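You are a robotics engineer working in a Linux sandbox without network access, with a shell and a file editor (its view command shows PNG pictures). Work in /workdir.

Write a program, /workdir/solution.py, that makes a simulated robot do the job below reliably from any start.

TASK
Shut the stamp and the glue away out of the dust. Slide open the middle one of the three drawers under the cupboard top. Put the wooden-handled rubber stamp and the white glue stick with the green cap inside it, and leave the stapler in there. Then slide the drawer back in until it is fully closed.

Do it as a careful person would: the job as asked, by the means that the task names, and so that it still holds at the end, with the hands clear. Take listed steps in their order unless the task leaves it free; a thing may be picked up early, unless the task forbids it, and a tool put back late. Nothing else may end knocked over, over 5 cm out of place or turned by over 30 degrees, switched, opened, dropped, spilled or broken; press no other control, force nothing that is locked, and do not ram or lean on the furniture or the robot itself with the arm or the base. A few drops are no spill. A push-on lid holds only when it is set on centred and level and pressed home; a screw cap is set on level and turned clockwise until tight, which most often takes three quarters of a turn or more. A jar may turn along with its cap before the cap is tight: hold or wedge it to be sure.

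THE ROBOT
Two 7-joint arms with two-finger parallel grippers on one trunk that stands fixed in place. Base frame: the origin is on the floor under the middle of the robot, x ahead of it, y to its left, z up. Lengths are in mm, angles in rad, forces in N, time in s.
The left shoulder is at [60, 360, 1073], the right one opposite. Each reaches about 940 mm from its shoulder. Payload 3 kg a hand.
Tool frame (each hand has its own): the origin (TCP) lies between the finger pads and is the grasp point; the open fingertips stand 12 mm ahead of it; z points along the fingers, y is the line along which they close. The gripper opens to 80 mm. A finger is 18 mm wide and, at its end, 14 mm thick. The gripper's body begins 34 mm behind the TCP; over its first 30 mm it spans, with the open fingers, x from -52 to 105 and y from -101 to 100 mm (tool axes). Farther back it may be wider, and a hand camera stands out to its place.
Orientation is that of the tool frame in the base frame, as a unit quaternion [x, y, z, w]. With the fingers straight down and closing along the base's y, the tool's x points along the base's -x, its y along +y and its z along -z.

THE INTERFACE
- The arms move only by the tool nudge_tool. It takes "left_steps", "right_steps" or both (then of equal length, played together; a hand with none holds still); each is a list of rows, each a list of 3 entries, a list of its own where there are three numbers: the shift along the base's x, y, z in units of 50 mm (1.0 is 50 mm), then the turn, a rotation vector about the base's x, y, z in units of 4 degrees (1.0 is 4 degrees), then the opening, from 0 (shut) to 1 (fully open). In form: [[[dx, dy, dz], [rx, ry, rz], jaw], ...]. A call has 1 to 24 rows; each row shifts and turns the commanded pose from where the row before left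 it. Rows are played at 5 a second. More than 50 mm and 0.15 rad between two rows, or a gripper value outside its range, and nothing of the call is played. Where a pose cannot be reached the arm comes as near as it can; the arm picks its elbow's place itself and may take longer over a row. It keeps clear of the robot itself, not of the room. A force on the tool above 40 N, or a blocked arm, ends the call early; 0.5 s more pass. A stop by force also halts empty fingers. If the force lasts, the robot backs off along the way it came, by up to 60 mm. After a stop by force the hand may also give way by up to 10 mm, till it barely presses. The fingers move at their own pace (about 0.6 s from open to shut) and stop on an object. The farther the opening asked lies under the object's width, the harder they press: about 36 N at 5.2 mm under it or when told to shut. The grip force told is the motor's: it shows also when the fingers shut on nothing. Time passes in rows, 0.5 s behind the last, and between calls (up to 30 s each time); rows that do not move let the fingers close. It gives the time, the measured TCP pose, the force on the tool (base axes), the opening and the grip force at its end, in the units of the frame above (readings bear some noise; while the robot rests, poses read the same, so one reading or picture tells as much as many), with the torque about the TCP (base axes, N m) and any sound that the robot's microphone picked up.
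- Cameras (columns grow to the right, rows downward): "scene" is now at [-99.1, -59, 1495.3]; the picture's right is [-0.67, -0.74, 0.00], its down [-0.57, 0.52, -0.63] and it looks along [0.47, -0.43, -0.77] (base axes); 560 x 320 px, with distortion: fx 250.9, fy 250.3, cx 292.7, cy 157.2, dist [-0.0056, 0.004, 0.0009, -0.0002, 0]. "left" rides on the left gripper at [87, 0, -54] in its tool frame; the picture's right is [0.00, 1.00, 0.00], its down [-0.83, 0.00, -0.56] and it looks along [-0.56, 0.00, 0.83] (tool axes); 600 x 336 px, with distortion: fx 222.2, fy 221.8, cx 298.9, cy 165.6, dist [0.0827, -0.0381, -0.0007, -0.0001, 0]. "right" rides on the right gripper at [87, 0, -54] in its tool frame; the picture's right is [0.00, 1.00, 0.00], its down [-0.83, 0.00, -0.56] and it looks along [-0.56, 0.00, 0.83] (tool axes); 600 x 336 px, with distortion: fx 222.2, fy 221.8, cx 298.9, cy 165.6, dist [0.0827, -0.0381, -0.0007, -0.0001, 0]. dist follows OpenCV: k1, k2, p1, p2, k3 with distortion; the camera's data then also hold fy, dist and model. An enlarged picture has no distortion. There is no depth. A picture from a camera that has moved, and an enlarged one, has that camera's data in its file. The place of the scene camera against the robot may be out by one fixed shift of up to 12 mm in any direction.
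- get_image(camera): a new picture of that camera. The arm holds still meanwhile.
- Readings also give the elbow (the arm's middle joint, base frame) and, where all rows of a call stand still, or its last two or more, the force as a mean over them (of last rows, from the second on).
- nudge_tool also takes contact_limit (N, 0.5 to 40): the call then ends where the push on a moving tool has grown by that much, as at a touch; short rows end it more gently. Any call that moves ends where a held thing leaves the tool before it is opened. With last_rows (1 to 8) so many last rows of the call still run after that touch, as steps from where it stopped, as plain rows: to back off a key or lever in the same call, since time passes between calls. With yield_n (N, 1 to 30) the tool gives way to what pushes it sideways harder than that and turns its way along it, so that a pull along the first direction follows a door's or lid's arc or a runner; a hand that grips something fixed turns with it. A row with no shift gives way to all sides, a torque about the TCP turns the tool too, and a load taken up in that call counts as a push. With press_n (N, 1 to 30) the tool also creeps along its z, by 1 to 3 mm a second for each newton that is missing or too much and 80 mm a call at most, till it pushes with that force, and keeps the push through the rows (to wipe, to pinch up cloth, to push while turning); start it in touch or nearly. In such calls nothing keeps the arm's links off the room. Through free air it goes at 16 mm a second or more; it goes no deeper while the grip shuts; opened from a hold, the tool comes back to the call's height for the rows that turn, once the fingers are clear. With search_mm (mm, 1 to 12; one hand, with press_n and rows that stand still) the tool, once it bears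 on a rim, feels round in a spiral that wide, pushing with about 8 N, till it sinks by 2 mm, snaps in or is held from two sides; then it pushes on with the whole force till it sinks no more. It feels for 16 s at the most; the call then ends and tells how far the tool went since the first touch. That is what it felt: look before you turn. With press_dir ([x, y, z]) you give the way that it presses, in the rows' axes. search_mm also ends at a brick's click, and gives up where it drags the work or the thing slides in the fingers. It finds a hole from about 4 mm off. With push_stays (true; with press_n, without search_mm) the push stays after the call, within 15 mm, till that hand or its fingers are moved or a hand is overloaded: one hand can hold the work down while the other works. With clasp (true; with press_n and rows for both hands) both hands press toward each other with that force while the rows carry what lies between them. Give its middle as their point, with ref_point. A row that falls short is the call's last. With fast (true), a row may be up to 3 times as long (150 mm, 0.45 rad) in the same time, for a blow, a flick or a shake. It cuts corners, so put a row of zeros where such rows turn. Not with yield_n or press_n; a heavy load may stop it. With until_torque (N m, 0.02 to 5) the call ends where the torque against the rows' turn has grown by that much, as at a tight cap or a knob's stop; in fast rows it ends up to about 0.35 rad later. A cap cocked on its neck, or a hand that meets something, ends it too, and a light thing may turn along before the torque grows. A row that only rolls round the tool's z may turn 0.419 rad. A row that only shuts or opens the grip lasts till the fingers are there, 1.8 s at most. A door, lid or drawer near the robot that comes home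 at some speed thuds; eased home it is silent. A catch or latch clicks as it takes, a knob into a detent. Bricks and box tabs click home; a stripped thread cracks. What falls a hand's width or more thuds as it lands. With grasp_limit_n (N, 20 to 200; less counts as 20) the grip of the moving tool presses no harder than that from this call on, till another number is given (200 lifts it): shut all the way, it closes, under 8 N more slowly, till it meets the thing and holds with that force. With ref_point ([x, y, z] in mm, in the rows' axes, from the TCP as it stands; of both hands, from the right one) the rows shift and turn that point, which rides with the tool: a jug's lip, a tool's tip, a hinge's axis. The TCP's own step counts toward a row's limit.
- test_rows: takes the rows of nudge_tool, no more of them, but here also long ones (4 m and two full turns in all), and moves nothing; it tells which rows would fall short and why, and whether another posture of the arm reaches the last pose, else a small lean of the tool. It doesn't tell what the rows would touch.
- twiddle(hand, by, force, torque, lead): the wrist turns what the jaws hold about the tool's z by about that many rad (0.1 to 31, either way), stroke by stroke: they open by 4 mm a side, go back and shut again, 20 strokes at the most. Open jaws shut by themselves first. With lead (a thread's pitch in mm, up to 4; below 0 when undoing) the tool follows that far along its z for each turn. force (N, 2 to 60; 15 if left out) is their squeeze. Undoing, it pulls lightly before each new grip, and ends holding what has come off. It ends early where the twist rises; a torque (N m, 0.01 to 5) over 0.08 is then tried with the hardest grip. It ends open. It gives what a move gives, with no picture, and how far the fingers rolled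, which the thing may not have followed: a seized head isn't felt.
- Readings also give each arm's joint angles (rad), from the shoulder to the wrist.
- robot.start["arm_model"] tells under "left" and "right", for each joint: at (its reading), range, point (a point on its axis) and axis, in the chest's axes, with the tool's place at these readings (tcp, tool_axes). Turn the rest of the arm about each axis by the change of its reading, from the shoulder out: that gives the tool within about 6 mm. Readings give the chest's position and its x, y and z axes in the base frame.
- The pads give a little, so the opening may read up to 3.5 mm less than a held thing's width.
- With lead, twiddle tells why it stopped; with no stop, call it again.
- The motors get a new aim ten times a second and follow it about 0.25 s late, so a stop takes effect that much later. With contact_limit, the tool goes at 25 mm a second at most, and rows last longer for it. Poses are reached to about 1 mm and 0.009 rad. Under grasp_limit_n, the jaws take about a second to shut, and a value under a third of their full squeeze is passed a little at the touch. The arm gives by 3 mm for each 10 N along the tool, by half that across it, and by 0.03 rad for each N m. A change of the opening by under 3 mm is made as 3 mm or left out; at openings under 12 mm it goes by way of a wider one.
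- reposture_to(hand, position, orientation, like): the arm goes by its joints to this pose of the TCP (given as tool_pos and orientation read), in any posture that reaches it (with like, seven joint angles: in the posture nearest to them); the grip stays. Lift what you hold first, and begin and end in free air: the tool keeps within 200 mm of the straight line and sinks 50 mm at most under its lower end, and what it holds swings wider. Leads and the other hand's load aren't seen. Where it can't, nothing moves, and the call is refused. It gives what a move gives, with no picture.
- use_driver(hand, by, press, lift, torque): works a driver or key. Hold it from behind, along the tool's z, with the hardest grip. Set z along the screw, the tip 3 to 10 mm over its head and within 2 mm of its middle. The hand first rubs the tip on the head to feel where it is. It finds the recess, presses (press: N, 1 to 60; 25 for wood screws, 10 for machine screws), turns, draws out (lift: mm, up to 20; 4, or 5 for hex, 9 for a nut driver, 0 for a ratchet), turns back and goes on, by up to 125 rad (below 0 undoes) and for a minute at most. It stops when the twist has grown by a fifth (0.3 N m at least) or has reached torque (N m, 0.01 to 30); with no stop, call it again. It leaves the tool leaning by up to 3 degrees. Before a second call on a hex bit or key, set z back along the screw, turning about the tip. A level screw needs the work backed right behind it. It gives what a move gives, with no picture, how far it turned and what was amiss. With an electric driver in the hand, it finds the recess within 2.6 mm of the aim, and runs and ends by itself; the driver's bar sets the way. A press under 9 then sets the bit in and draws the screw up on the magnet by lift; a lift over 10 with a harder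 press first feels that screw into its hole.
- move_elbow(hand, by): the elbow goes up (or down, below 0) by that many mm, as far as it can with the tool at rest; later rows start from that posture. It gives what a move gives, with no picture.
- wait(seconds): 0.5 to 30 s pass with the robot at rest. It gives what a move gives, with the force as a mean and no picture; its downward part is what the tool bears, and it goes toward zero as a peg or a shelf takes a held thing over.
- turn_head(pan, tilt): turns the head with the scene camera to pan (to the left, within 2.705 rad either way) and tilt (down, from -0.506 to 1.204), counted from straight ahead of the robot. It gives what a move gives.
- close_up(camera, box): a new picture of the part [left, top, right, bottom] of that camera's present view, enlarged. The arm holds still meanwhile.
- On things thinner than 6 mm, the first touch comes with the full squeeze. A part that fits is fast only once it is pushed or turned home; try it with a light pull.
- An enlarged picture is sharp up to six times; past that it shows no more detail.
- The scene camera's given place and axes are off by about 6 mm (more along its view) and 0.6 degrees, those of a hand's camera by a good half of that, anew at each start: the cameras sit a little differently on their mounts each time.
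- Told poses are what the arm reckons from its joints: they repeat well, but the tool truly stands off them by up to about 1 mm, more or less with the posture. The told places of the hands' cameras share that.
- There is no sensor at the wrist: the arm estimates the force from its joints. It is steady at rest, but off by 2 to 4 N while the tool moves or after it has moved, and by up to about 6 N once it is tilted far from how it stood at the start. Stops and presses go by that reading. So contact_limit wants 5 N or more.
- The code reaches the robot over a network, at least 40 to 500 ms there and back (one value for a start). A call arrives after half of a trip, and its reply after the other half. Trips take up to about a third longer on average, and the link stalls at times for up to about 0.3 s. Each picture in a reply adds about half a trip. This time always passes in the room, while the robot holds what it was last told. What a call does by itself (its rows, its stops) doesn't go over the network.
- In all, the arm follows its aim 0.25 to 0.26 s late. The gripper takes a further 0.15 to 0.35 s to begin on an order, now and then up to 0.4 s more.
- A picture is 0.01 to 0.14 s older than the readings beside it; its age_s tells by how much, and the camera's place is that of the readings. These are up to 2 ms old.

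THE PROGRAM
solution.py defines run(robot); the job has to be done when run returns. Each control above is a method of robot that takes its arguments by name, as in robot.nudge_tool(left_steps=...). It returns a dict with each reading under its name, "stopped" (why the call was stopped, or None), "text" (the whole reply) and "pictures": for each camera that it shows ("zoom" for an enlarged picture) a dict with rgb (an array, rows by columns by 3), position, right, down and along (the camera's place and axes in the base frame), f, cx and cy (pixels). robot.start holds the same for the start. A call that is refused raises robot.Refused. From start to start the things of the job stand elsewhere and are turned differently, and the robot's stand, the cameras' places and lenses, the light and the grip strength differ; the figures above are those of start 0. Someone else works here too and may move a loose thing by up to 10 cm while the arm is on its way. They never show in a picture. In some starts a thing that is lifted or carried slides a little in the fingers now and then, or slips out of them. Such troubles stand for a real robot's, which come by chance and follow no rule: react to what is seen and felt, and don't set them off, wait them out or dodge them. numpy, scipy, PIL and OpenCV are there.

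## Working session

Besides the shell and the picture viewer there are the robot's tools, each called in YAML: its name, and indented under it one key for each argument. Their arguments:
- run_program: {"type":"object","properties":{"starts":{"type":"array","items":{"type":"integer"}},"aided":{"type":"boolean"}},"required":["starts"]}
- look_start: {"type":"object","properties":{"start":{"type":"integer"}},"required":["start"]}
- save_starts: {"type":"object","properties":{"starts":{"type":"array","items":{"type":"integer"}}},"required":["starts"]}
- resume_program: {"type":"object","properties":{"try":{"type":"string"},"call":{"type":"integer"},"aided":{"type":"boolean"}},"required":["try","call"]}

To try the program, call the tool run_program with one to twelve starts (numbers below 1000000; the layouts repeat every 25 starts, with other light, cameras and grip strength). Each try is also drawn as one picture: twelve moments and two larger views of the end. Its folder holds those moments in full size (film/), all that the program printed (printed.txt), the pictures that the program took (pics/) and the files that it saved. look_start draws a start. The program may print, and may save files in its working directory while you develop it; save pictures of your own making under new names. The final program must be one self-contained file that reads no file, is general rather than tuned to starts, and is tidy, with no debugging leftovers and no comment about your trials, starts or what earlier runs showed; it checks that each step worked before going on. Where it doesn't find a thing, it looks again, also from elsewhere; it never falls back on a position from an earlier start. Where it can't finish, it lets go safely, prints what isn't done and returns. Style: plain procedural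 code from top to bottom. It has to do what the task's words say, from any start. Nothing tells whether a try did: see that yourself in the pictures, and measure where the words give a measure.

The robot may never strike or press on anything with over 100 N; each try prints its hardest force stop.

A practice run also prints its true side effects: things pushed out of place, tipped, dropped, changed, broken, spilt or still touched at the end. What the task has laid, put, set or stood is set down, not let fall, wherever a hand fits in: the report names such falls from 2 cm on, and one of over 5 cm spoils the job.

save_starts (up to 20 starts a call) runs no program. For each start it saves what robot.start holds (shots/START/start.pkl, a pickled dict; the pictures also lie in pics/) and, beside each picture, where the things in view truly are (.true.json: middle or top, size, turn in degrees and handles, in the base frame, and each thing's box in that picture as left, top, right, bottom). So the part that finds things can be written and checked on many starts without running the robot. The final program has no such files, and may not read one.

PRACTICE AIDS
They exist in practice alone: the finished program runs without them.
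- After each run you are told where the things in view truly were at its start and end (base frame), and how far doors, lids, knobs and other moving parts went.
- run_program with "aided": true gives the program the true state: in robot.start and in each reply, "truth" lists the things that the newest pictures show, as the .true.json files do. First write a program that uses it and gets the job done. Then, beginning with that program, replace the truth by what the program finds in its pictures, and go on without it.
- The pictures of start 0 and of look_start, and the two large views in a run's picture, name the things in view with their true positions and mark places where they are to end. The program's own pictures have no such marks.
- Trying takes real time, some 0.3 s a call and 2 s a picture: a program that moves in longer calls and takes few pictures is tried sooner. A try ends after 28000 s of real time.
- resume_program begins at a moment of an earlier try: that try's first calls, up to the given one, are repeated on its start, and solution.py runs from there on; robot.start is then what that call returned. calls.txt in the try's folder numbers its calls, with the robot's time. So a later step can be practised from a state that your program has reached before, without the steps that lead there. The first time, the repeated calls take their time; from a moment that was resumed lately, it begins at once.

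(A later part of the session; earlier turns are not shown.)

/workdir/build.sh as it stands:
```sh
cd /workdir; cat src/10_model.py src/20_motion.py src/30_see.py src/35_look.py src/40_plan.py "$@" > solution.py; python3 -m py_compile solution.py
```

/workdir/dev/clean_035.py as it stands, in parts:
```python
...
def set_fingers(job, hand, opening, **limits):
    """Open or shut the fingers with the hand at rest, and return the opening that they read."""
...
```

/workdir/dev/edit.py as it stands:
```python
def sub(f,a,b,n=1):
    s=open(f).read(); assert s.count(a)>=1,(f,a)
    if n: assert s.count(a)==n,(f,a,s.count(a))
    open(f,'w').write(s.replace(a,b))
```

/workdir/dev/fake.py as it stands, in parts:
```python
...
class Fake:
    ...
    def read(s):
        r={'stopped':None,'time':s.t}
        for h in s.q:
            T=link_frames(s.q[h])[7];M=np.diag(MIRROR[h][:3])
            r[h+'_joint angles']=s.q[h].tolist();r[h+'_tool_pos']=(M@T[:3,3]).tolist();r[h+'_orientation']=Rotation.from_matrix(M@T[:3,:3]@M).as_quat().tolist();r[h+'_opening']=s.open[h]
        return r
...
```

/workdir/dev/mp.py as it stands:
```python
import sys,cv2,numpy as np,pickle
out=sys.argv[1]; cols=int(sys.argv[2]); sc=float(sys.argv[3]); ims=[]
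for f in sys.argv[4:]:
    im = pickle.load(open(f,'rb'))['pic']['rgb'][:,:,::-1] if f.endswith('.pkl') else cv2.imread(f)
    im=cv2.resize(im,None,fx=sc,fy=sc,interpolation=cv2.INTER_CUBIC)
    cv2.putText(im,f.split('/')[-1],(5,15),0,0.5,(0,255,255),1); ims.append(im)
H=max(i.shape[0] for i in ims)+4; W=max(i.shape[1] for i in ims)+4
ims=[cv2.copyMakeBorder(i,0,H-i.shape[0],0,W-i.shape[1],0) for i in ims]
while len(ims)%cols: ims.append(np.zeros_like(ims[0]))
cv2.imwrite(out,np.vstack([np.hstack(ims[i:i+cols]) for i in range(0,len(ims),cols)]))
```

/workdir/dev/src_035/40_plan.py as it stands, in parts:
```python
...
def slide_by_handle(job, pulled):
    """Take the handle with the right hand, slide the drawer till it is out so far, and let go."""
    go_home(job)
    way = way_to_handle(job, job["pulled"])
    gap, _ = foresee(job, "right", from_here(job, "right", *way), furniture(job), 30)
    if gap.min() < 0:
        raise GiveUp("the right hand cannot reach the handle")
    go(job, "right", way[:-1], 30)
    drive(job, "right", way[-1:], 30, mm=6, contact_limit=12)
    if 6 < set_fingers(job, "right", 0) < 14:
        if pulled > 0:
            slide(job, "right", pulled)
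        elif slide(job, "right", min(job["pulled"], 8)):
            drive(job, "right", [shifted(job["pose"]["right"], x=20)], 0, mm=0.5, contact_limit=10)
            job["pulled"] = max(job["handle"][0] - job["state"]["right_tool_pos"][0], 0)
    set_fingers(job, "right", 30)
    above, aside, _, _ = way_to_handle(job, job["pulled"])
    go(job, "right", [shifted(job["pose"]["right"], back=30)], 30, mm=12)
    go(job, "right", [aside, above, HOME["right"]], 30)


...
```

resume_program:
  try: "035_start153"
  call: 14
  aided: true

```text
start 153: the program crashed; ended at 148 s after 60 calls; force stops 5, the hardest at 44 N; side effects: none; picture: runs/038_start153/film.png
truly, at the start (base frame, mm): middle cupboard drawer middle [811.0, -295.0, 685.0], slid to 0.0 (shut 0.0, open 290.0); rubber stamp middle [911.0, -343.0, 839.0], turned -132.0 degrees; glue stick middle [836.0, -320.0, 848.0], turned -141.0 degrees; parcel scale tare button middle [704.0, -192.0, 819.0], slid to -0.0 (shut 0.0, open 2.0); tape dispenser middle [740.0, -320.0, 836.0], turned -90.0 degrees; parcel scale middle [790.0, -137.0, 809.0], turned -90.0 degrees
truly, at the end (base frame, mm): middle cupboard drawer middle [811.0, -295.0, 685.0], slid to -0.0 (shut 0.0, open 290.0); rubber stamp middle [911.0, -343.0, 839.0], turned -132.0 degrees; glue stick middle [836.0, -320.0, 848.0], turned -141.0 degrees; tape dispenser middle [740.0, -320.0, 836.0], turned -90.0 degrees; parcel scale tare button middle [704.0, -192.0, 819.0], slid to -0.0 (shut 0.0, open 2.0); parcel scale middle [790.0, -137.0, 809.0], turned -90.0 degrees; right cupboard drawer middle [809.0, -529.0, 685.0], slid to 0.0 (shut 0.0, open 290.0); left cupboard drawer middle [809.0, -61.0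, 685.0], slid to 0.0 (shut 0.0, open 290.0); right cupboard door middle [670.0, -477.0, 346.0], turned to 0.0 degrees (shut 0.0, open 90.0); left cupboard door middle [670.0, -113.0, 346.0], turned to 0.0 degrees (shut 0.0, open 90.0); desk lamp middle [881.0, -550.0, 1028.0], turned -90.0 degrees; desk lamp cord middle [1045.0, -343.0, 837.0]
truly, parts that move: middle cupboard drawer slides from 0 (shut) to 290 (open) mm: 0 at the start, 0 to 2.2 on the way, -0 at the end; parcel scale tare button slides from 0 (shut) to 2 (open) mm: -0 at the start, -0 to -0 on the way, -0 at the end; right cupboard drawer slides from 0 (shut) to 290 (open) mm: 0 at the start, 0 to 0 on the way, 0 at the end; left cupboard drawer slides from 0 (shut) to 290 (open) mm: 0 at the start, 0 to 0 on the way, 0 at the end; right cupboard door turns from 0 (shut) to 90 (open) degrees: 0 at the start, 0 to 0 on the way, 0 at the end; left cupboard door turns from 0 (shut) to 90 (open) degrees: 0 at the start, 0 to 0 on the way, 0 at the end
-1.7 plain -1.7 stop 40 open 9.9 27.6 Fz -1.1 t 1.2
-1.7 limit -2.0 stop None open 9.9 27.7 Fz 2.9 t 2.2
-1.7 steps -2.4 stop None open 9.9 28.3 Fz 4.0 t 2.5
-1.7 s2 -4.1 stop None open 9.9 28.0 Fz 3.8 t 2.8
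-3 plain -5.7 stop 40 open 9.9 28.3 Fz -1.9 t 1.2
-3 limit -3.1 stop None open 9.9 27.9 Fz 2.1 t 2.1
-3 steps -2.5 stop None open 9.9 27.8 Fz 3.5 t 2.8
-3 s2 -4.3 stop None open 9.9 28.4 Fz 4.2 t 2.6
-5 plain -7.5 stop None open 9.9 28.0 Fz 11.7 t 2.0
-5 limit -9.9 stop None open 9.9 27.7 Fz 15.8 t 2.1
-5 steps -11.5 stop None open 9.9 28.2 Fz 19.1 t 3.4
-5 s2 -12.5 stop 40 open 9.9 27.6 Fz 0.8 t 2.9
3 plain 2.5 stop None open 9.9 27.9 Fz -8.7 t 2.0
3 limit 8.1 stop None open 9.9 27.3 Fz -20.4 t 2.0
3 steps 9.3 stop 44 open 12.6 1.9 Fz -3.0 t 7.7
3 s2 2.5 stop None open 9.9 28.1 Fz -2.4 t 3.0
5 plain 4.8 stop None open 9.9 28.1 Fz -5.3 t 2.0
5 limit 9.1 stop None open 9.9 28.4 Fz -11.8 t 1.9
5 steps 11.7 stop 40 open 9.9 28.0 Fz -6.4 t 2.2
5 s2 5.6 stop None open 9.9 28.6 Fz -0.1 t 2.6
probe only
```

```bash
cd /workdir && python3 - <<'E'
exec(open('dev/edit.py').read())
f='src/40_plan.py'
sub(f,'if 6 < set_fingers(job, "right", 0) < 14:','if 6 < set_fingers(job, "right", 0, grasp_limit_n=40) < 14:')
sub(f,'''    set_fingers(job, "right", 30)
    above,''','''    set_fingers(job, "right", 30, grasp_limit_n=200)
    above,''')
E
sh build.sh; diff solution.py dev/clean_035.py; md5sum solution.py
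```

```text
824c824
<     if 6 < set_fingers(job, "right", 0, grasp_limit_n=40) < 14:
---
>     if 6 < set_fingers(job, "right", 0) < 14:
830c830
<     set_fingers(job, "right", 30, grasp_limit_n=200)
---
>     set_fingers(job, "right", 30)
4a53ade0eef942430c23fd5fa4ea10ec  solution.py
```

run_program:
  starts: [161,162,163,164,165,166,167,168,169,170,171,172]

```text
start 161: the program ran to its end; ended at 292 s after 128 calls; force stops 0; side effects: none; picture: runs/039_start161/film.png
truly, at the start (base frame, mm): middle cupboard drawer middle [711.0, -195.0, 685.0], slid to 0.0 (shut 0.0, open 290.0); rubber stamp middle [806.0, -167.0, 839.0], turned 80.0 degrees; glue stick middle [777.0, -282.0, 848.0], turned -53.0 degrees; tape dispenser middle [640.0, -220.0, 836.0], turned -90.0 degrees; parcel scale tare button middle [650.0, -25.0, 819.0], slid to -0.0 (shut 0.0, open 2.0); desk lamp middle [781.0, -450.0, 1028.0], turned -90.0 degrees; parcel scale middle [736.0, 30.0, 809.0], turned -90.0 degrees; right cupboard drawer middle [709.0, -429.0, 685.0], slid to 0.0 (shut 0.0, open 290.0)
truly, at the end (base frame, mm): middle cupboard drawer middle [711.0, -195.0, 685.0], slid to 0.0 (shut 0.0, open 290.0); rubber stamp middle [703.0, -139.0, 688.0], turned -160.0 degrees; glue stick middle [705.0, -254.0, 697.0], turned -38.0 degrees; tape dispenser middle [640.0, -220.0, 836.0], turned -90.0 degrees; parcel scale tare button middle [650.0, -25.0, 819.0], slid to -0.0 (shut 0.0, open 2.0)
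truly, parts that move: middle cupboard drawer slides from 0 (shut) to 290 (open) mm: 0 at the start, 0 to 277.3 on the way, 0 at the end; parcel scale tare button slides from 0 (shut) to 2 (open) mm: -0 at the start, -0 to -0 on the way, -0 at the end; right cupboard drawer slides from 0 (shut) to 290 (open) mm: 0 at the start, 0 to 0 on the way, 0 at the end; left cupboard drawer slides from 0 (shut) to 290 (open) mm: 0 at the start, 0 to 0 on the way, 0 at the end; left cupboard door turns from 0 (shut) to 90 (open) degrees: 0 at the start, 0 to 0 on the way, 0 at the end; right cupboard door turns from 0 (shut) to 90 (open) degrees: 0 at the start, 0 to 0 on the way, 0 at the end; stapler arm turns from 0 (shut) to 9 (open) degrees: -0 at the start, -0 to -0 on the way, -0 at the end; desk lamp switch slides from 0 (shut) to 2 (open) mm: -0 at the start, -0 to -0 on the way, -0 at the end

start 162: the program ran to its end; ended at 314 s after 150 calls; force stops 0; side effects: none; picture: runs/039_start162/film.png
truly, at the start (base frame, mm): middle cupboard drawer middle [711.0, -295.0, 685.0], slid to 0.0 (shut 0.0, open 290.0); rubber stamp middle [936.0, -251.0, 839.0], turned 68.0 degrees; glue stick middle [719.0, -262.0, 848.0], turned 68.0 degrees; parcel scale tare button middle [552.0, -125.0, 819.0], slid to -0.0 (shut 0.0, open 2.0); parcel scale middle [638.0, -70.0, 809.0], turned -90.0 degrees; tape dispenser middle [640.0, -320.0, 836.0], turned -90.0 degrees
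truly, at the end (base frame, mm): middle cupboard drawer middle [711.0, -295.0, 685.0], slid to -0.0 (shut 0.0, open 290.0); rubber stamp middle [705.0, -238.0, 688.0], turned 23.0 degrees; glue stick middle [705.0, -353.0, 697.0], turned 143.0 degrees; parcel scale tare button middle [552.0, -125.0, 819.0], slid to -0.0 (shut 0.0, open 2.0); tape dispenser middle [640.0, -320.0, 836.0], turned -90.0 degrees; parcel scale middle [638.0, -70.0, 809.0], turned -90.0 degrees
truly, parts that move: middle cupboard drawer slides from 0 (shut) to 290 (open) mm: 0 at the start, 0 to 277.6 on the way, -0 at the end; parcel scale tare button slides from 0 (shut) to 2 (open) mm: -0 at the start, -0 to -0 on the way, -0 at the end; right cupboard drawer slides from 0 (shut) to 290 (open) mm: 0 at the start, 0 to 0 on the way, 0 at the end; left cupboard drawer slides from 0 (shut) to 290 (open) mm: 0 at the start, 0 to 0 on the way, 0 at the end; left cupboard door turns from 0 (shut) to 90 (open) degrees: 0 at the start, 0 to 0 on the way, 0 at the end; right cupboard door turns from 0 (shut) to 90 (open) degrees: 0 at the start, 0 to 0 on the way, 0 at the end; stapler arm turns from 0 (shut) to 9 (open) degrees: -0 at the start, -0 to -0 on the way, -0 at the end; desk lamp switch slides from 0 (shut) to 2 (open) mm: -0 at the start, -0 to -0 on the way, -0 at the end

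start 163: the program ran to its end; ended at 276 s after 126 calls; force stops 0; side effects: none; picture: runs/039_start163/film.png
truly, at the start (base frame, mm): middle cupboard drawer middle [711.0, -245.0, 685.0], slid to 0.0 (shut 0.0, open 290.0); rubber stamp middle [753.0, -172.0, 839.0], turned 144.0 degrees; glue stick middle [678.0, -143.0, 848.0], turned -59.0 degrees; parcel scale tare button middle [604.0, -12.0, 819.0], slid to -0.0 (shut 0.0, open 2.0); parcel scale middle [690.0, 43.0, 809.0], turned -90.0 degrees; tape dispenser middle [640.0, -270.0, 836.0], turned -90.0 degrees; left cupboard drawer middle [709.0, -11.0, 685.0], slid to 0.0 (shut 0.0, open 290.0); ink pad middle [900.0, 30.0, 807.0], turned -90.0 degrees; desk lamp middle [781.0, -500.0, 1028.0], turned -90.0 degrees; desk lamp plug middle [992.0, -250.0, 980.0], turned -90.0 degrees; right cupboard drawer middle [709.0, -479.0, 685.0], slid to 0.0 (shut 0.0, open 290.0); owl pouch middle [727.0, 286.0, 759.0], its own corners [[614.0, 368.0, 762.0], [609.0, 222.0, 766.0], [649.0, 197.0, 761.0], [914.0, 281.0, 762.0]], 98% lying open
truly, at the end (base frame, mm): middle cupboard drawer middle [711.0, -245.0, 685.0], slid to 0.0 (shut 0.0, open 290.0); rubber stamp middle [704.0, -188.0, 688.0], turned 24.0 degrees; glue stick middle [706.0, -302.0, 697.0], turned -74.0 degrees; tape dispenser middle [640.0, -270.0, 836.0], turned -90.0 degrees; parcel scale tare button middle [604.0, -12.0, 819.0], slid to -0.0 (shut 0.0, open 2.0); parcel scale middle [690.0, 43.0, 809.0], turned -90.0 degrees
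truly, parts that move: middle cupboard drawer slides from 0 (shut) to 290 (open) mm: 0 at the start, 0 to 278.8 on the way, 0 at the end; parcel scale tare button slides from 0 (shut) to 2 (open) mm: -0 at the start, -0 to -0 on the way, -0 at the end; left cupboard drawer slides from 0 (shut) to 290 (open) mm: 0 at the start, 0 to 0 on the way, 0 at the end; right cupboard drawer slides from 0 (shut) to 290 (open) mm: 0 at the start, 0 to 0 on the way, 0 at the end; left cupboard door turns from 0 (shut) to 90 (open) degrees: 0 at the start, 0 to 0 on the way, 0 at the end; right cupboard door turns from 0 (shut) to 90 (open) degrees: 0 at the start, 0 to 0 on the way, 0 at the end; stapler arm turns from 0 (shut) to 9 (open) degrees: -0 at the start, -0 to -0 on the way, -0 at the end; desk lamp switch slides from 0 (shut) to 2 (open) mm: -0 at the start, -0 to -0 on the way, -0 at the end

start 164: the program ran to its end; ended at 278 s after 127 calls; force stops 0; side effects: none; picture: runs/039_start164/film.png
truly, at the start (base frame, mm): middle cupboard drawer middle [711.0, -295.0, 685.0], slid to 0.0 (shut 0.0, open 290.0); rubber stamp middle [812.0, -311.0, 839.0], turned -11.0 degrees; glue stick middle [864.0, -417.0, 848.0], turned 89.0 degrees; parcel scale tare button middle [575.0, -125.0, 819.0], slid to -0.0 (shut 0.0, open 2.0); parcel scale middle [661.0, -70.0, 809.0], turned -90.0 degrees; tape dispenser middle [640.0, -320.0, 836.0], turned -90.0 degrees; left cupboard drawer middle [709.0, -62.0, 685.0], slid to 0.0 (shut 0.0, open 290.0)
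truly, at the end (base frame, mm): middle cupboard drawer middle [711.0, -295.0, 685.0], slid to 0.0 (shut 0.0, open 290.0); rubber stamp middle [704.0, -238.0, 688.0], turned -10.0 degrees; glue stick middle [705.0, -355.0, 697.0], turned 59.0 degrees; parcel scale tare button middle [575.0, -125.0, 819.0], slid to -0.0 (shut 0.0, open 2.0); tape dispenser middle [640.0, -320.0, 836.0], turned -90.0 degrees; parcel scale middle [661.0, -70.0, 809.0], turned -90.0 degrees
truly, parts that move: middle cupboard drawer slides from 0 (shut) to 290 (open) mm: 0 at the start, 0 to 276.7 on the way, 0 at the end; parcel scale tare button slides from 0 (shut) to 2 (open) mm: -0 at the start, -0 to -0 on the way, -0 at the end; left cupboard drawer slides from 0 (shut) to 290 (open) mm: 0 at the start, 0 to 0 on the way, 0 at the end; right cupboard drawer slides from 0 (shut) to 290 (open) mm: 0 at the start, 0 to 0 on the way, 0 at the end; left cupboard door turns from 0 (shut) to 90 (open) degrees: 0 at the start, 0 to 0 on the way, 0 at the end; right cupboard door turns from 0 (shut) to 90 (open) degrees: 0 at the start, 0 to 0 on the way, 0 at the end; stapler arm turns from 0 (shut) to 9 (open) degrees: -0 at the start, -0 to -0 on the way, -0 at the end; desk lamp switch slides from 0 (shut) to 2 (open) mm: -0 at the start, -0 to -0 on the way, -0 at the end

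start 165: the program ran to its end; ended at 229 s after 112 calls; force stops 0; side effects: none; picture: runs/039_start165/film.png
truly, at the start (base frame, mm): middle cupboard drawer middle [861.0, -245.0, 685.0], slid to 0.0 (shut 0.0, open 290.0); rubber stamp middle [902.0, -256.0, 839.0], turned -72.0 degrees; glue stick middle [768.0, -153.0, 848.0], turned -109.0 degrees; tape dispenser middle [790.0, -270.0, 836.0], turned -90.0 degrees; parcel scale tare button middle [754.0, -12.0, 819.0], slid to -0.0 (shut 0.0, open 2.0)
truly, at the end (base frame, mm): middle cupboard drawer middle [861.0, -245.0, 685.0], slid to -0.0 (shut 0.0, open 290.0); rubber stamp middle [868.0, -270.0, 816.0], turned 149.0 degrees; glue stick middle [853.0, -185.0, 697.0], turned -124.0 degrees; tape dispenser middle [790.0, -270.0, 836.0], turned -90.0 degrees; parcel scale tare button middle [754.0, -12.0, 819.0], slid to -0.0 (shut 0.0, open 2.0)
truly, parts that move: middle cupboard drawer slides from 0 (shut) to 290 (open) mm: 0 at the start, 0 to 275 on the way, -0 at the end; parcel scale tare button slides from 0 (shut) to 2 (open) mm: -0 at the start, -0 to -0 on the way, -0 at the end; right cupboard drawer slides from 0 (shut) to 290 (open) mm: 0 at the start, 0 to 0 on the way, 0 at the end; left cupboard drawer slides from 0 (shut) to 290 (open) mm: 0 at the start, 0 to 0 on the way, 0 at the end; left cupboard door turns from 0 (shut) to 90 (open) degrees: 0 at the start, 0 to 0 on the way, 0 at the end; right cupboard door turns from 0 (shut) to 90 (open) degrees: 0 at the start, 0 to 0 on the way, 0 at the end; stapler arm turns from 0 (shut) to 9 (open) degrees: -0 at the start, -0 to -0 on the way, -0 at the end; desk lamp switch slides from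 0 (shut) to 2 (open) mm: -0 at the start, -0 to -0 on the way, -0 at the end
Not done: the stamp was not seen in the drawer.

start 166: the program ran to its end; ended at 235 s after 106 calls; force stops 0; side effects: none; picture: runs/039_start166/film.png
truly, at the start (base frame, mm): middle cupboard drawer middle [811.0, -195.0, 685.0], slid to 0.0 (shut 0.0, open 290.0); rubber stamp middle [834.0, -73.0, 839.0], turned 157.0 degrees; glue stick middle [705.0, -88.0, 848.0], turned -178.0 degrees; parcel scale tare button middle [704.0, 38.0, 819.0], slid to -0.0 (shut 0.0, open 2.0); parcel scale middle [790.0, 93.0, 809.0], turned -90.0 degrees; tape dispenser middle [740.0, -220.0, 836.0], turned -90.0 degrees
truly, at the end (base frame, mm): middle cupboard drawer middle [811.0, -195.0, 685.0], slid to -0.0 (shut 0.0, open 290.0); rubber stamp middle [805.0, -139.0, 688.0], turned -144.0 degrees; glue stick middle [804.0, -253.0, 697.0], turned -178.0 degrees; tape dispenser middle [740.0, -220.0, 836.0], turned -90.0 degrees; parcel scale tare button middle [704.0, 38.0, 819.0], slid to -0.0 (shut 0.0, open 2.0)
truly, parts that move: middle cupboard drawer slides from 0 (shut) to 290 (open) mm: 0 at the start, 0 to 275.2 on the way, -0 at the end; parcel scale tare button slides from 0 (shut) to 2 (open) mm: -0 at the start, -0 to -0 on the way, -0 at the end; right cupboard drawer slides from 0 (shut) to 290 (open) mm: 0 at the start, 0 to 0 on the way, 0 at the end; left cupboard drawer slides from 0 (shut) to 290 (open) mm: 0 at the start, 0 to 0 on the way, 0 at the end; left cupboard door turns from 0 (shut) to 90 (open) degrees: 0 at the start, 0 to 0 on the way, 0 at the end; right cupboard door turns from 0 (shut) to 90 (open) degrees: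 0 at the start, 0 to 0 on the way, 0 at the end; stapler arm turns from 0 (shut) to 9 (open) degrees: -0 at the start, -0 to -0 on the way, -0 at the end; desk lamp switch slides from 0 (shut) to 2 (open) mm: -0 at the start, -0 to -0 on the way, -0 at the end

start 167: the program ran to its end; ended at 350 s after 154 calls; force stops 0; side effects: none; picture: runs/039_start167/film.png
truly, at the start (base frame, mm): middle cupboard drawer middle [761.0, -245.0, 685.0], slid to 0.0 (shut 0.0, open 290.0); rubber stamp middle [918.0, -75.0, 839.0], turned 140.0 degrees; glue stick middle [772.0, -370.0, 848.0], turned -95.0 degrees; parcel scale tare button middle [654.0, -122.0, 819.0], slid to -0.0 (shut 0.0, open 2.0); tape dispenser middle [690.0, -270.0, 836.0], turned -90.0 degrees; parcel scale middle [740.0, -67.0, 809.0], turned -90.0 degrees
truly, at the end (base frame, mm): middle cupboard drawer middle [761.0, -245.0, 685.0], slid to -0.0 (shut 0.0, open 290.0); rubber stamp middle [754.0, -302.0, 688.0], turned 19.0 degrees; glue stick middle [757.0, -186.0, 697.0], turned 54.0 degrees; parcel scale tare button middle [654.0, -122.0, 819.0], slid to -0.0 (shut 0.0, open 2.0); tape dispenser middle [690.0, -270.0, 836.0], turned -90.0 degrees; parcel scale middle [740.0, -67.0, 809.0], turned -90.0 degrees
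truly, parts that move: middle cupboard drawer slides from 0 (shut) to 290 (open) mm: 0 at the start, 0 to 279.4 on the way, -0 at the end; parcel scale tare button slides from 0 (shut) to 2 (open) mm: -0 at the start, -0 to -0 on the way, -0 at the end; left cupboard drawer slides from 0 (shut) to 290 (open) mm: 0 at the start, 0 to 0 on the way, 0 at the end; right cupboard drawer slides from 0 (shut) to 290 (open) mm: 0 at the start, 0 to 0 on the way, 0 at the end; left cupboard door turns from 0 (shut) to 90 (open) degrees: 0 at the start, 0 to 0 on the way, 0 at the end; right cupboard door turns from 0 (shut) to 90 (open) degrees: 0 at the start, 0 to 0 on the way, 0 at the end; stapler arm turns from 0 (shut) to 9 (open) degrees: -0 at the start, -0 to -0 on the way, -0 at the end; desk lamp switch slides from 0 (shut) to 2 (open) mm: -0 at the start, -0 to -0 on the way, -0 at the end

start 168: the program ran to its end; ended at 300 s after 128 calls; force stops 0; side effects: none; picture: runs/039_start168/film.png
truly, at the start (base frame, mm): middle cupboard drawer middle [761.0, -195.0, 685.0], slid to 0.0 (shut 0.0, open 290.0); rubber stamp middle [865.0, -109.0, 839.0], turned -93.0 degrees; glue stick middle [771.0, -228.0, 848.0], turned 78.0 degrees; parcel scale tare button middle [695.0, -25.0, 819.0], slid to -0.0 (shut 0.0, open 2.0); parcel scale middle [781.0, 30.0, 809.0], turned -90.0 degrees; tape dispenser middle [690.0, -220.0, 836.0], turned -90.0 degrees; ink pad middle [950.0, 80.0, 807.0], turned -90.0 degrees; left cupboard drawer middle [759.0, 39.0, 685.0], slid to 0.0 (shut 0.0, open 290.0); desk lamp middle [831.0, -450.0, 1028.0], turned -90.0 degrees; right cupboard drawer middle [759.0, -429.0, 685.0], slid to 0.0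 (shut 0.0, open 290.0)
truly, at the end (base frame, mm): middle cupboard drawer middle [761.0, -195.0, 685.0], slid to 0.1 (shut 0.0, open 290.0); rubber stamp middle [754.0, -135.0, 688.0], turned 27.0 degrees; glue stick middle [755.0, -256.0, 697.0], turned 168.0 degrees; tape dispenser middle [690.0, -220.0, 836.0], turned -90.0 degrees; parcel scale tare button middle [695.0, -25.0, 819.0], slid to -0.0 (shut 0.0, open 2.0)
truly, parts that move: middle cupboard drawer slides from 0 (shut) to 290 (open) mm: 0 at the start, 0 to 275.4 on the way, 0.1 at the end; parcel scale tare button slides from 0 (shut) to 2 (open) mm: -0 at the start, -0 to -0 on the way, -0 at the end; left cupboard drawer slides from 0 (shut) to 290 (open) mm: 0 at the start, 0 to 0 on the way, 0 at the end; right cupboard drawer slides from 0 (shut) to 290 (open) mm: 0 at the start, 0 to 0 on the way, 0 at the end; left cupboard door turns from 0 (shut) to 90 (open) degrees: 0 at the start, 0 to 0 on the way, 0 at the end; right cupboard door turns from 0 (shut) to 90 (open) degrees: 0 at the start, 0 to 0 on the way, 0 at the end; stapler arm turns from 0 (shut) to 9 (open) degrees: -0 at the start, -0 to -0 on the way, -0 at the end; desk lamp switch slides from 0 (shut) to 2 (open) mm: -0 at the start, -0 to -0 on the way, -0 at the end

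start 169: the program ran to its end; ended at 277 s after 127 calls; force stops 0; side effects: none; picture: runs/039_start169/film.png
truly, at the start (base frame, mm): middle cupboard drawer middle [711.0, -145.0, 685.0], slid to 0.0 (shut 0.0, open 290.0); rubber stamp middle [797.0, -161.0, 839.0], turned -92.0 degrees; glue stick middle [745.0, -101.0, 848.0], turned 65.0 degrees; parcel scale tare button middle [639.0, 25.0, 819.0], slid to -0.0 (shut 0.0, open 2.0); parcel scale middle [725.0, 80.0, 809.0], turned -90.0 degrees; tape dispenser middle [640.0, -170.0, 836.0], turned -90.0 degrees; left cupboard drawer middle [709.0, 88.0, 685.0], slid to 0.0 (shut 0.0, open 290.0); desk lamp middle [781.0, -400.0, 1028.0], turned -90.0 degrees; ink pad middle [900.0, 130.0, 807.0], turned -90.0 degrees; right cupboard drawer middle [708.0, -379.0, 685.0], slid to 0.0 (shut 0.0, open 290.0)
truly, at the end (base frame, mm): middle cupboard drawer middle [711.0, -145.0, 685.0], slid to -0.0 (shut 0.0, open 290.0); rubber stamp middle [705.0, -88.0, 688.0], turned -92.0 degrees; glue stick middle [705.0, -203.0, 697.0], turned 5.0 degrees; tape dispenser middle [640.0, -170.0, 836.0], turned -90.0 degrees; parcel scale tare button middle [639.0, 25.0, 819.0], slid to -0.0 (shut 0.0, open 2.0)
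truly, parts that move: middle cupboard drawer slides from 0 (shut) to 290 (open) mm: 0 at the start, 0 to 278.8 on the way, -0 at the end; parcel scale tare button slides from 0 (shut) to 2 (open) mm: -0 at the start, -0 to -0 on the way, -0 at the end; left cupboard drawer slides from 0 (shut) to 290 (open) mm: 0 at the start, 0 to 0 on the way, 0 at the end; right cupboard drawer slides from 0 (shut) to 290 (open) mm: 0 at the start, 0 to 0 on the way, 0 at the end; left cupboard door turns from 0 (shut) to 90 (open) degrees: 0 at the start, 0 to 0 on the way, 0 at the end; right cupboard door turns from 0 (shut) to 90 (open) degrees: 0 at the start, 0 to 0 on the way, 0 at the end; stapler arm turns from 0 (shut) to 9 (open) degrees: -0 at the start, -0 to -0 on the way, -0 at the end; desk lamp switch slides from 0 (shut) to 2 (open) mm: -0 at the start, -0 to -0 on the way, -0 at the end

start 170: the program ran to its end; ended at 293 s after 127 calls; force stops 1, the hardest at 40 N; side effects: none; picture: runs/039_start170/film.png
truly, at the start (base frame, mm): middle cupboard drawer middle [711.0, -195.0, 685.0], slid to 0.0 (shut 0.0, open 290.0); rubber stamp middle [893.0, -72.0, 839.0], turned -101.0 degrees; glue stick middle [817.0, -297.0, 848.0], turned -28.0 degrees; parcel scale tare button middle [564.0, -25.0, 819.0], slid to -0.0 (shut 0.0, open 2.0); parcel scale middle [650.0, 30.0, 809.0], turned -90.0 degrees; tape dispenser middle [640.0, -220.0, 836.0], turned -90.0 degrees; left cupboard drawer middle [709.0, 39.0, 685.0], slid to 0.0 (shut 0.0, open 290.0); desk lamp middle [781.0, -450.0, 1028.0], turned -90.0 degrees
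truly, at the end (base frame, mm): middle cupboard drawer middle [711.0, -195.0, 685.0], slid to 0.0 (shut 0.0, open 290.0); rubber stamp middle [718.0, -250.0, 688.0], turned -176.0 degrees; glue stick middle [704.0, -137.0, 697.0], turned 107.0 degrees; tape dispenser middle [640.0, -220.0, 836.0], turned -90.0 degrees; parcel scale tare button middle [564.0, -25.0, 819.0], slid to -0.0 (shut 0.0, open 2.0); parcel scale middle [650.0, 30.0, 809.0], turned -90.0 degrees
truly, parts that move: middle cupboard drawer slides from 0 (shut) to 290 (open) mm: 0 at the start, 0 to 278.4 on the way, 0 at the end; parcel scale tare button slides from 0 (shut) to 2 (open) mm: -0 at the start, -0 to -0 on the way, -0 at the end; left cupboard drawer slides from 0 (shut) to 290 (open) mm: 0 at the start, 0 to 0 on the way, 0 at the end; right cupboard drawer slides from 0 (shut) to 290 (open) mm: 0 at the start, 0 to 0 on the way, 0 at the end; left cupboard door turns from 0 (shut) to 90 (open) degrees: 0 at the start, 0 to 0 on the way, 0 at the end; right cupboard door turns from 0 (shut) to 90 (open) degrees: 0 at the start, 0 to 0 on the way, 0 at the end; stapler arm turns from 0 (shut) to 9 (open) degrees: -0 at the start, -0 to -0 on the way, -0 at the end; desk lamp switch slides from 0 (shut) to 2 (open) mm: -0 at the start, -0 to -0 on the way, -0 at the end

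start 171: the program ran to its end; ended at 306 s after 128 calls; force stops 0; side effects: none; picture: runs/039_start171/film.png
truly, at the start (base frame, mm): middle cupboard drawer middle [711.0, -245.0, 685.0], slid to 0.0 (shut 0.0, open 290.0); rubber stamp middle [899.0, -81.0, 839.0], turned 58.0 degrees; glue stick middle [706.0, -317.0, 848.0], turned 29.0 degrees; parcel scale middle [690.0, -63.0, 809.0], turned -90.0 degrees; parcel scale tare button middle [604.0, -118.0, 819.0], slid to -0.0 (shut 0.0, open 2.0); ink pad middle [900.0, 30.0, 807.0], turned -90.0 degrees; left cupboard drawer middle [709.0, -11.0, 685.0], slid to 0.0 (shut 0.0, open 290.0); tape dispenser middle [640.0, -270.0, 836.0], turned -90.0 degrees; owl pouch middle [727.0, 286.0, 759.0], its own corners [[614.0, 368.0, 762.0], [609.0, 222.0, 766.0], [649.0, 197.0, 761.0], [914.0, 281.0, 762.0]], 98% lying open; desk lamp plug middle [992.0, -250.0, 980.0], turned -90.0 degrees; desk lamp middle [781.0, -500.0, 1028.0], turned -90.0 degrees
truly, at the end (base frame, mm): middle cupboard drawer middle [711.0, -245.0, 685.0], slid to -0.0 (shut 0.0, open 290.0); rubber stamp middle [692.0, -189.0, 688.0], turned 163.0 degrees; glue stick middle [704.0, -305.0, 697.0], turned 118.0 degrees; parcel scale tare button middle [604.0, -118.0, 819.0], slid to -0.0 (shut 0.0, open 2.0); tape dispenser middle [640.0, -270.0, 836.0], turned -90.0 degrees; parcel scale middle [690.0, -63.0, 809.0], turned -90.0 degrees
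truly, parts that move: middle cupboard drawer slides from 0 (shut) to 290 (open) mm: 0 at the start, 0 to 276.7 on the way, -0 at the end; parcel scale tare button slides from 0 (shut) to 2 (open) mm: -0 at the start, -0 to -0 on the way, -0 at the end; left cupboard drawer slides from 0 (shut) to 290 (open) mm: 0 at the start, 0 to 0 on the way, 0 at the end; right cupboard drawer slides from 0 (shut) to 290 (open) mm: 0 at the start, 0 to 0 on the way, 0 at the end; left cupboard door turns from 0 (shut) to 90 (open) degrees: 0 at the start, 0 to 0 on the way, 0 at the end; right cupboard door turns from 0 (shut) to 90 (open) degrees: 0 at the start, 0 to 0 on the way, 0 at the end; stapler arm turns from 0 (shut) to 9 (open) degrees: -0 at the start, -0 to -0 on the way, -0 at the end; desk lamp switch slides from 0 (shut) to 2 (open) mm: -0 at the start, -0 to -0 on the way, -0 at the end

start 172: the program ran to its end; ended at 551 s after 239 calls; force stops 0; side effects: none; picture: runs/039_start172/film.png
truly, at the start (base frame, mm): middle cupboard drawer middle [711.0, -245.0, 685.0], slid to 0.0 (shut 0.0, open 290.0); rubber stamp middle [715.0, -356.0, 839.0], turned 174.0 degrees; glue stick middle [629.0, -137.0, 848.0], turned -9.0 degrees; parcel scale tare button middle [547.0, -75.0, 819.0], slid to -0.0 (shut 0.0, open 2.0); parcel scale middle [633.0, -20.0, 809.0], turned -90.0 degrees; tape dispenser middle [640.0, -270.0, 836.0], turned -90.0 degrees; desk lamp middle [781.0, -500.0, 1028.0], turned -90.0 degrees; left cupboard drawer middle [709.0, -11.0, 685.0], slid to 0.0 (shut 0.0, open 290.0); ink pad middle [900.0, 30.0, 807.0], turned -90.0 degrees; right cupboard drawer middle [709.0, -479.0, 685.0], slid to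 0.0 (shut 0.0, open 290.0)
truly, at the end (base frame, mm): middle cupboard drawer middle [711.0, -245.0, 685.0], slid to 0.0 (shut 0.0, open 290.0); rubber stamp middle [705.0, -303.0, 688.0], turned 174.0 degrees; glue stick middle [703.0, -185.0, 697.0], turned 140.0 degrees; parcel scale tare button middle [547.0, -75.0, 819.0], slid to -0.0 (shut 0.0, open 2.0); tape dispenser middle [645.0, -285.0, 836.0], turned -90.0 degrees; parcel scale middle [633.0, -20.0, 809.0], turned -90.0 degrees
truly, parts that move: middle cupboard drawer slides from 0 (shut) to 290 (open) mm: 0 at the start, 0 to 275.6 on the way, 0 at the end; parcel scale tare button slides from 0 (shut) to 2 (open) mm: -0 at the start, -0 to -0 on the way, -0 at the end; left cupboard drawer slides from 0 (shut) to 290 (open) mm: 0 at the start, 0 to 0 on the way, 0 at the end; right cupboard drawer slides from 0 (shut) to 290 (open) mm: 0 at the start, 0 to 0 on the way, 0 at the end; left cupboard door turns from 0 (shut) to 90 (open) degrees: 0 at the start, 0 to 0 on the way, 0 at the end; right cupboard door turns from 0 (shut) to 90 (open) degrees: 0 at the start, 0 to 0 on the way, 0 at the end; stapler arm turns from 0 (shut) to 9 (open) degrees: -0 at the start, -0 to -0 on the way, -0 at the end; desk lamp switch slides from 0 (shut) to 2 (open) mm: -0 at the start, -0 to -0 on the way, -0 at the end
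```

```bash
cd /workdir && cp -r src dev/src_039; ls runs/039_start165/pics/*right.png | tr '\n' ' '; tail -n +48 runs/039_start165/calls.txt | awk '{printf "%s:%s:%s ",$1,$2,substr($4,1,3)}'
```

```text
runs/039_start165/pics/000_right.png runs/039_start165/pics/006_right.png runs/039_start165/pics/008_right.png runs/039_start165/pics/009_right.png runs/039_start165/pics/031_right.png runs/039_start165/pics/034_right.png runs/039_start165/pics/039_right.png runs/039_start165/pics/041_right.png runs/039_start165/pics/044_right.png runs/039_start165/pics/049_right.png runs/039_start165/pics/052_right.png runs/039_start165/pics/069_right.png runs/039_start165/pics/071_right.png runs/039_start165/pics/076_right.png runs/039_start165/pics/078_right.png runs/039_start165/pics/081_right.png runs/039_start165/pics/087_right.png runs/039_start165/pics/089_right.png runs/039_start165/pics/102_right.png runs/039_start165/pics/105_right.png runs/039_start165/pics/107_right.png runs/039_start165/pics/112_right.png runs/039_start165/pics/114_right.png runs/039_start165/pics/116_right.png runs/039_start165/pics/118_right.png runs/039_start165/pics/138_right.png 48:98.4:nud 49:102.5:nud 50:103.9:rep 51:106.0:nud 52:106.1:get 53:108.0:nud 54:108.1:get 55:110.6:nud 56:111.5:rep 57:114.0:nud 58:114.1:get 59:116.3:nud 60:116.4:get 61:118.8:nud 62:118.9:get 63:123.0:nud 64:124.3:rep 65:130.1:nud 66:133.0:nud 67:133.2:get 68:136.2:nud 69:136.3:get 70:138.8:nud 71:140.7:nud 72:142.9:nud 73:143.4:nud 74:144.8:nud 75:145.6:nud 76:151.2:nud 77:154.0:nud 78:154.8:rep 79:157.4:nud 80:157.5:get 81:159.7:nud 82:159.8:get 83:162.3:nud 84:162.4:get 85:166.3:nud 86:167.6:rep 87:170.2:nud 88:170.3:get 89:172.6:nud 90:172.7:get 91:174.9:nud 92:175.0:get 93:177.6:nud 94:177.7:get 95:184.9:nud 96:185.9:rep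 97:187.0:rep 98:192.5:nud 99:194.3:nud 100:196.1:nud 101:197.9:nud 102:203.3:nud 103:207.4:nud 104:212.2:nud 105:213.9:nud 106:215.1:nud 107:220.5:nud 108:222.5:nud 109:225.0:nud 110:225.1:get 111:227.7:nud 112:228.8:rep 
```

View /workdir/runs/039_start165/film.png

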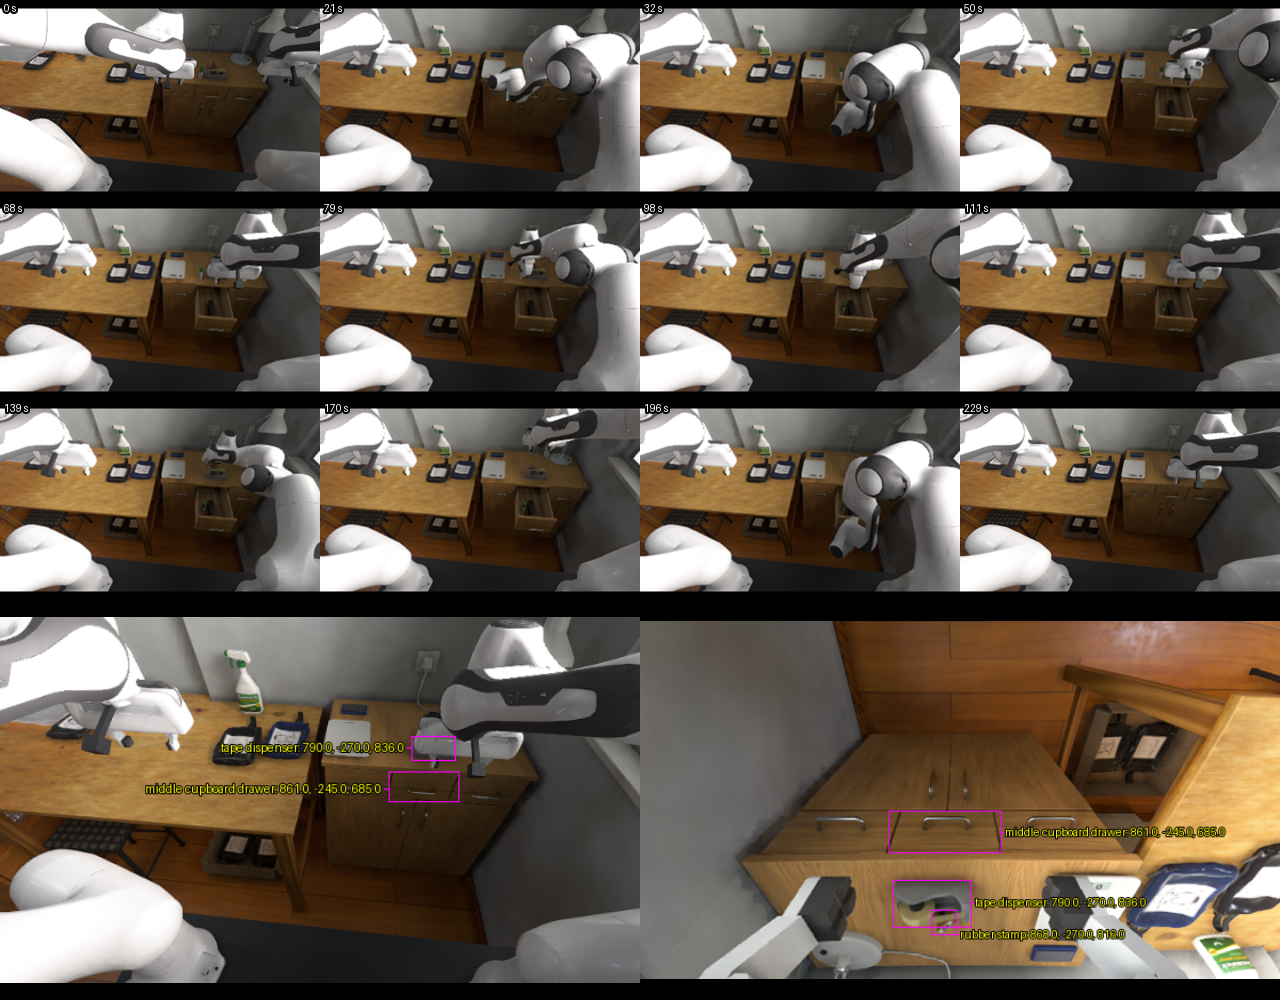

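```bash
cd /workdir && python3 dev/mp.py dev/a.png 3 0.85 runs/039_start165/pics/{087,089,102,105,107,112,114,116,118}_right.png; cat > solution.py <<'E'
def run(robot):
    print(robot.start['text'][:200], robot.start['stopped'], robot.start['right_tool_pos'], robot.start['right_orientation'], robot.start['right_opening'])
    r=robot.get_image(camera='right')
    t=r['truth'];t=t['things'] if isinstance(t,dict) else t
    print([a for a in t if 'stamp' in a['name']])
    raise SystemExit('probe only')
E
```

```text
(no output)
```

View /workdir/dev/a.png

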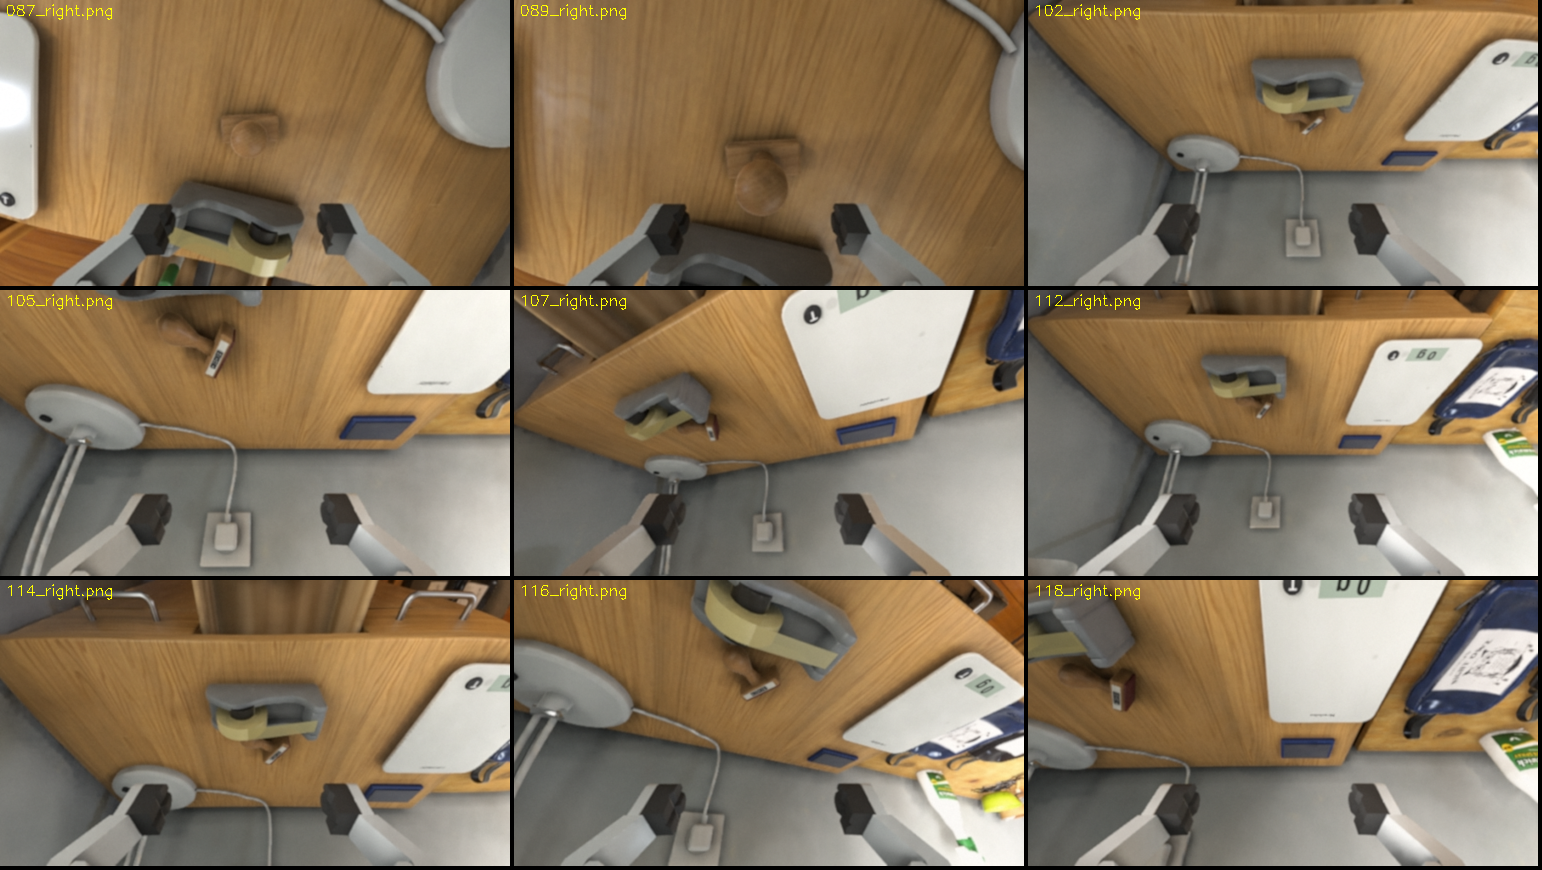

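resume_program:
  try: "039_start165"
  call: 73
  aided: true

```text
start 165: the program crashed; ended at 144 s after 1 calls; force stops 0; side effects: none; picture: runs/040_start165/film.png
truly, at the start (base frame, mm): middle cupboard drawer middle [861.0, -245.0, 685.0], slid to 0.0 (shut 0.0, open 290.0); rubber stamp middle [902.0, -256.0, 839.0], turned -72.0 degrees; glue stick middle [768.0, -153.0, 848.0], turned -109.0 degrees; tape dispenser middle [790.0, -270.0, 836.0], turned -90.0 degrees; parcel scale tare button middle [754.0, -12.0, 819.0], slid to -0.0 (shut 0.0, open 2.0)
truly, at the end (base frame, mm): middle cupboard drawer middle [586.0, -245.0, 685.0], slid to 274.7 (shut 0.0, open 290.0); rubber stamp middle [868.0, -270.0, 816.0], turned 149.0 degrees; middle cupboard drawer top [639.0, -245.0, 649.0], turned -90.0 degrees; glue stick middle [579.0, -185.0, 697.0], turned -124.0 degrees; tape dispenser middle [790.0, -270.0, 836.0], turned -90.0 degrees; desk lamp cord middle [1095.0, -293.0, 837.0]; desk lamp middle [931.0, -500.0, 1028.0], turned -90.0 degrees; parcel scale tare button middle [754.0, -12.0, 819.0], slid to -0.0 (shut 0.0, open 2.0); desk lamp switch middle [1003.0, -547.0, 822.0], slid to -0.0 (shut 0.0, open 2.0); parcel scale middle [840.0, 43.0, 809.0], turned -90.0 degrees; ink pad middle [1050.0, 30.0, 807.0], turned -90.0 degrees; right cupboard drawer middle [859.0, -479.0, 685.0], slid to 0.0 (shut 0.0, open 290.0); left cupboard drawer middle [859.0, -11.0, 685.0], slid to 0.0 (shut 0.0, open 290.0); stapler arm middle [591.0, -245.0, 690.0], turned to -0.0 degrees (shut 0.0, open 9.0); stapler middle [589.0, -245.0, 665.0], turned 0.0 degrees
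truly, parts that move: middle cupboard drawer slides from 0 (shut) to 290 (open) mm: 0 at the start, 0 to 274.8 on the way, 274.7 at the end; parcel scale tare button slides from 0 (shut) to 2 (open) mm: -0 at the start, -0 to -0 on the way, -0 at the end; right cupboard drawer slides from 0 (shut) to 290 (open) mm: 0 at the start, 0 to 0 on the way, 0 at the end; left cupboard drawer slides from 0 (shut) to 290 (open) mm: 0 at the start, 0 to 0 on the way, 0 at the end; left cupboard door turns from 0 (shut) to 90 (open) degrees: 0 at the start, 0 to 0 on the way, 0 at the end; right cupboard door turns from 0 (shut) to 90 (open) degrees: 0 at the start, 0 to 0 on the way, 0 at the end; desk lamp switch slides from 0 (shut) to 2 (open) mm: -0 at the start, -0 to -0 on the way, -0 at the end; stapler arm turns from 0 (shut) to 9 (open) degrees: -0 at the start, -0 to -0 on the way, -0 at the end
time: 143.4
left_tool_pos: [340.2, 399.5, 1149.4]
left_orientation: [0.0, 1.0, 0.0, 0.0]
left_ft_force: [0.6, -0.2, 1.6]
left_moment: [-0.02, 0.17, -0.16]
left_opening: 80.0
left_grip_force: 0.0
left_ stopped in row 1 (right hand): the held thing left the tool; the commanded pose is now the measured one [905.8, -254.6, 960.3] [0.976, 0.128, 0.172, -0.021] 0.0
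[{'name': 'rubber stamp', 'centre': [867.0, -270.0, 816.0], 'size': [62.0, 32.0, 78.0], 'yaw': 149.0, 'tilt': 89, 'foot_top_z': [799.0, 832.0], 'handles': [[856.0, -289.0, 816.0]]}]
probe only
```

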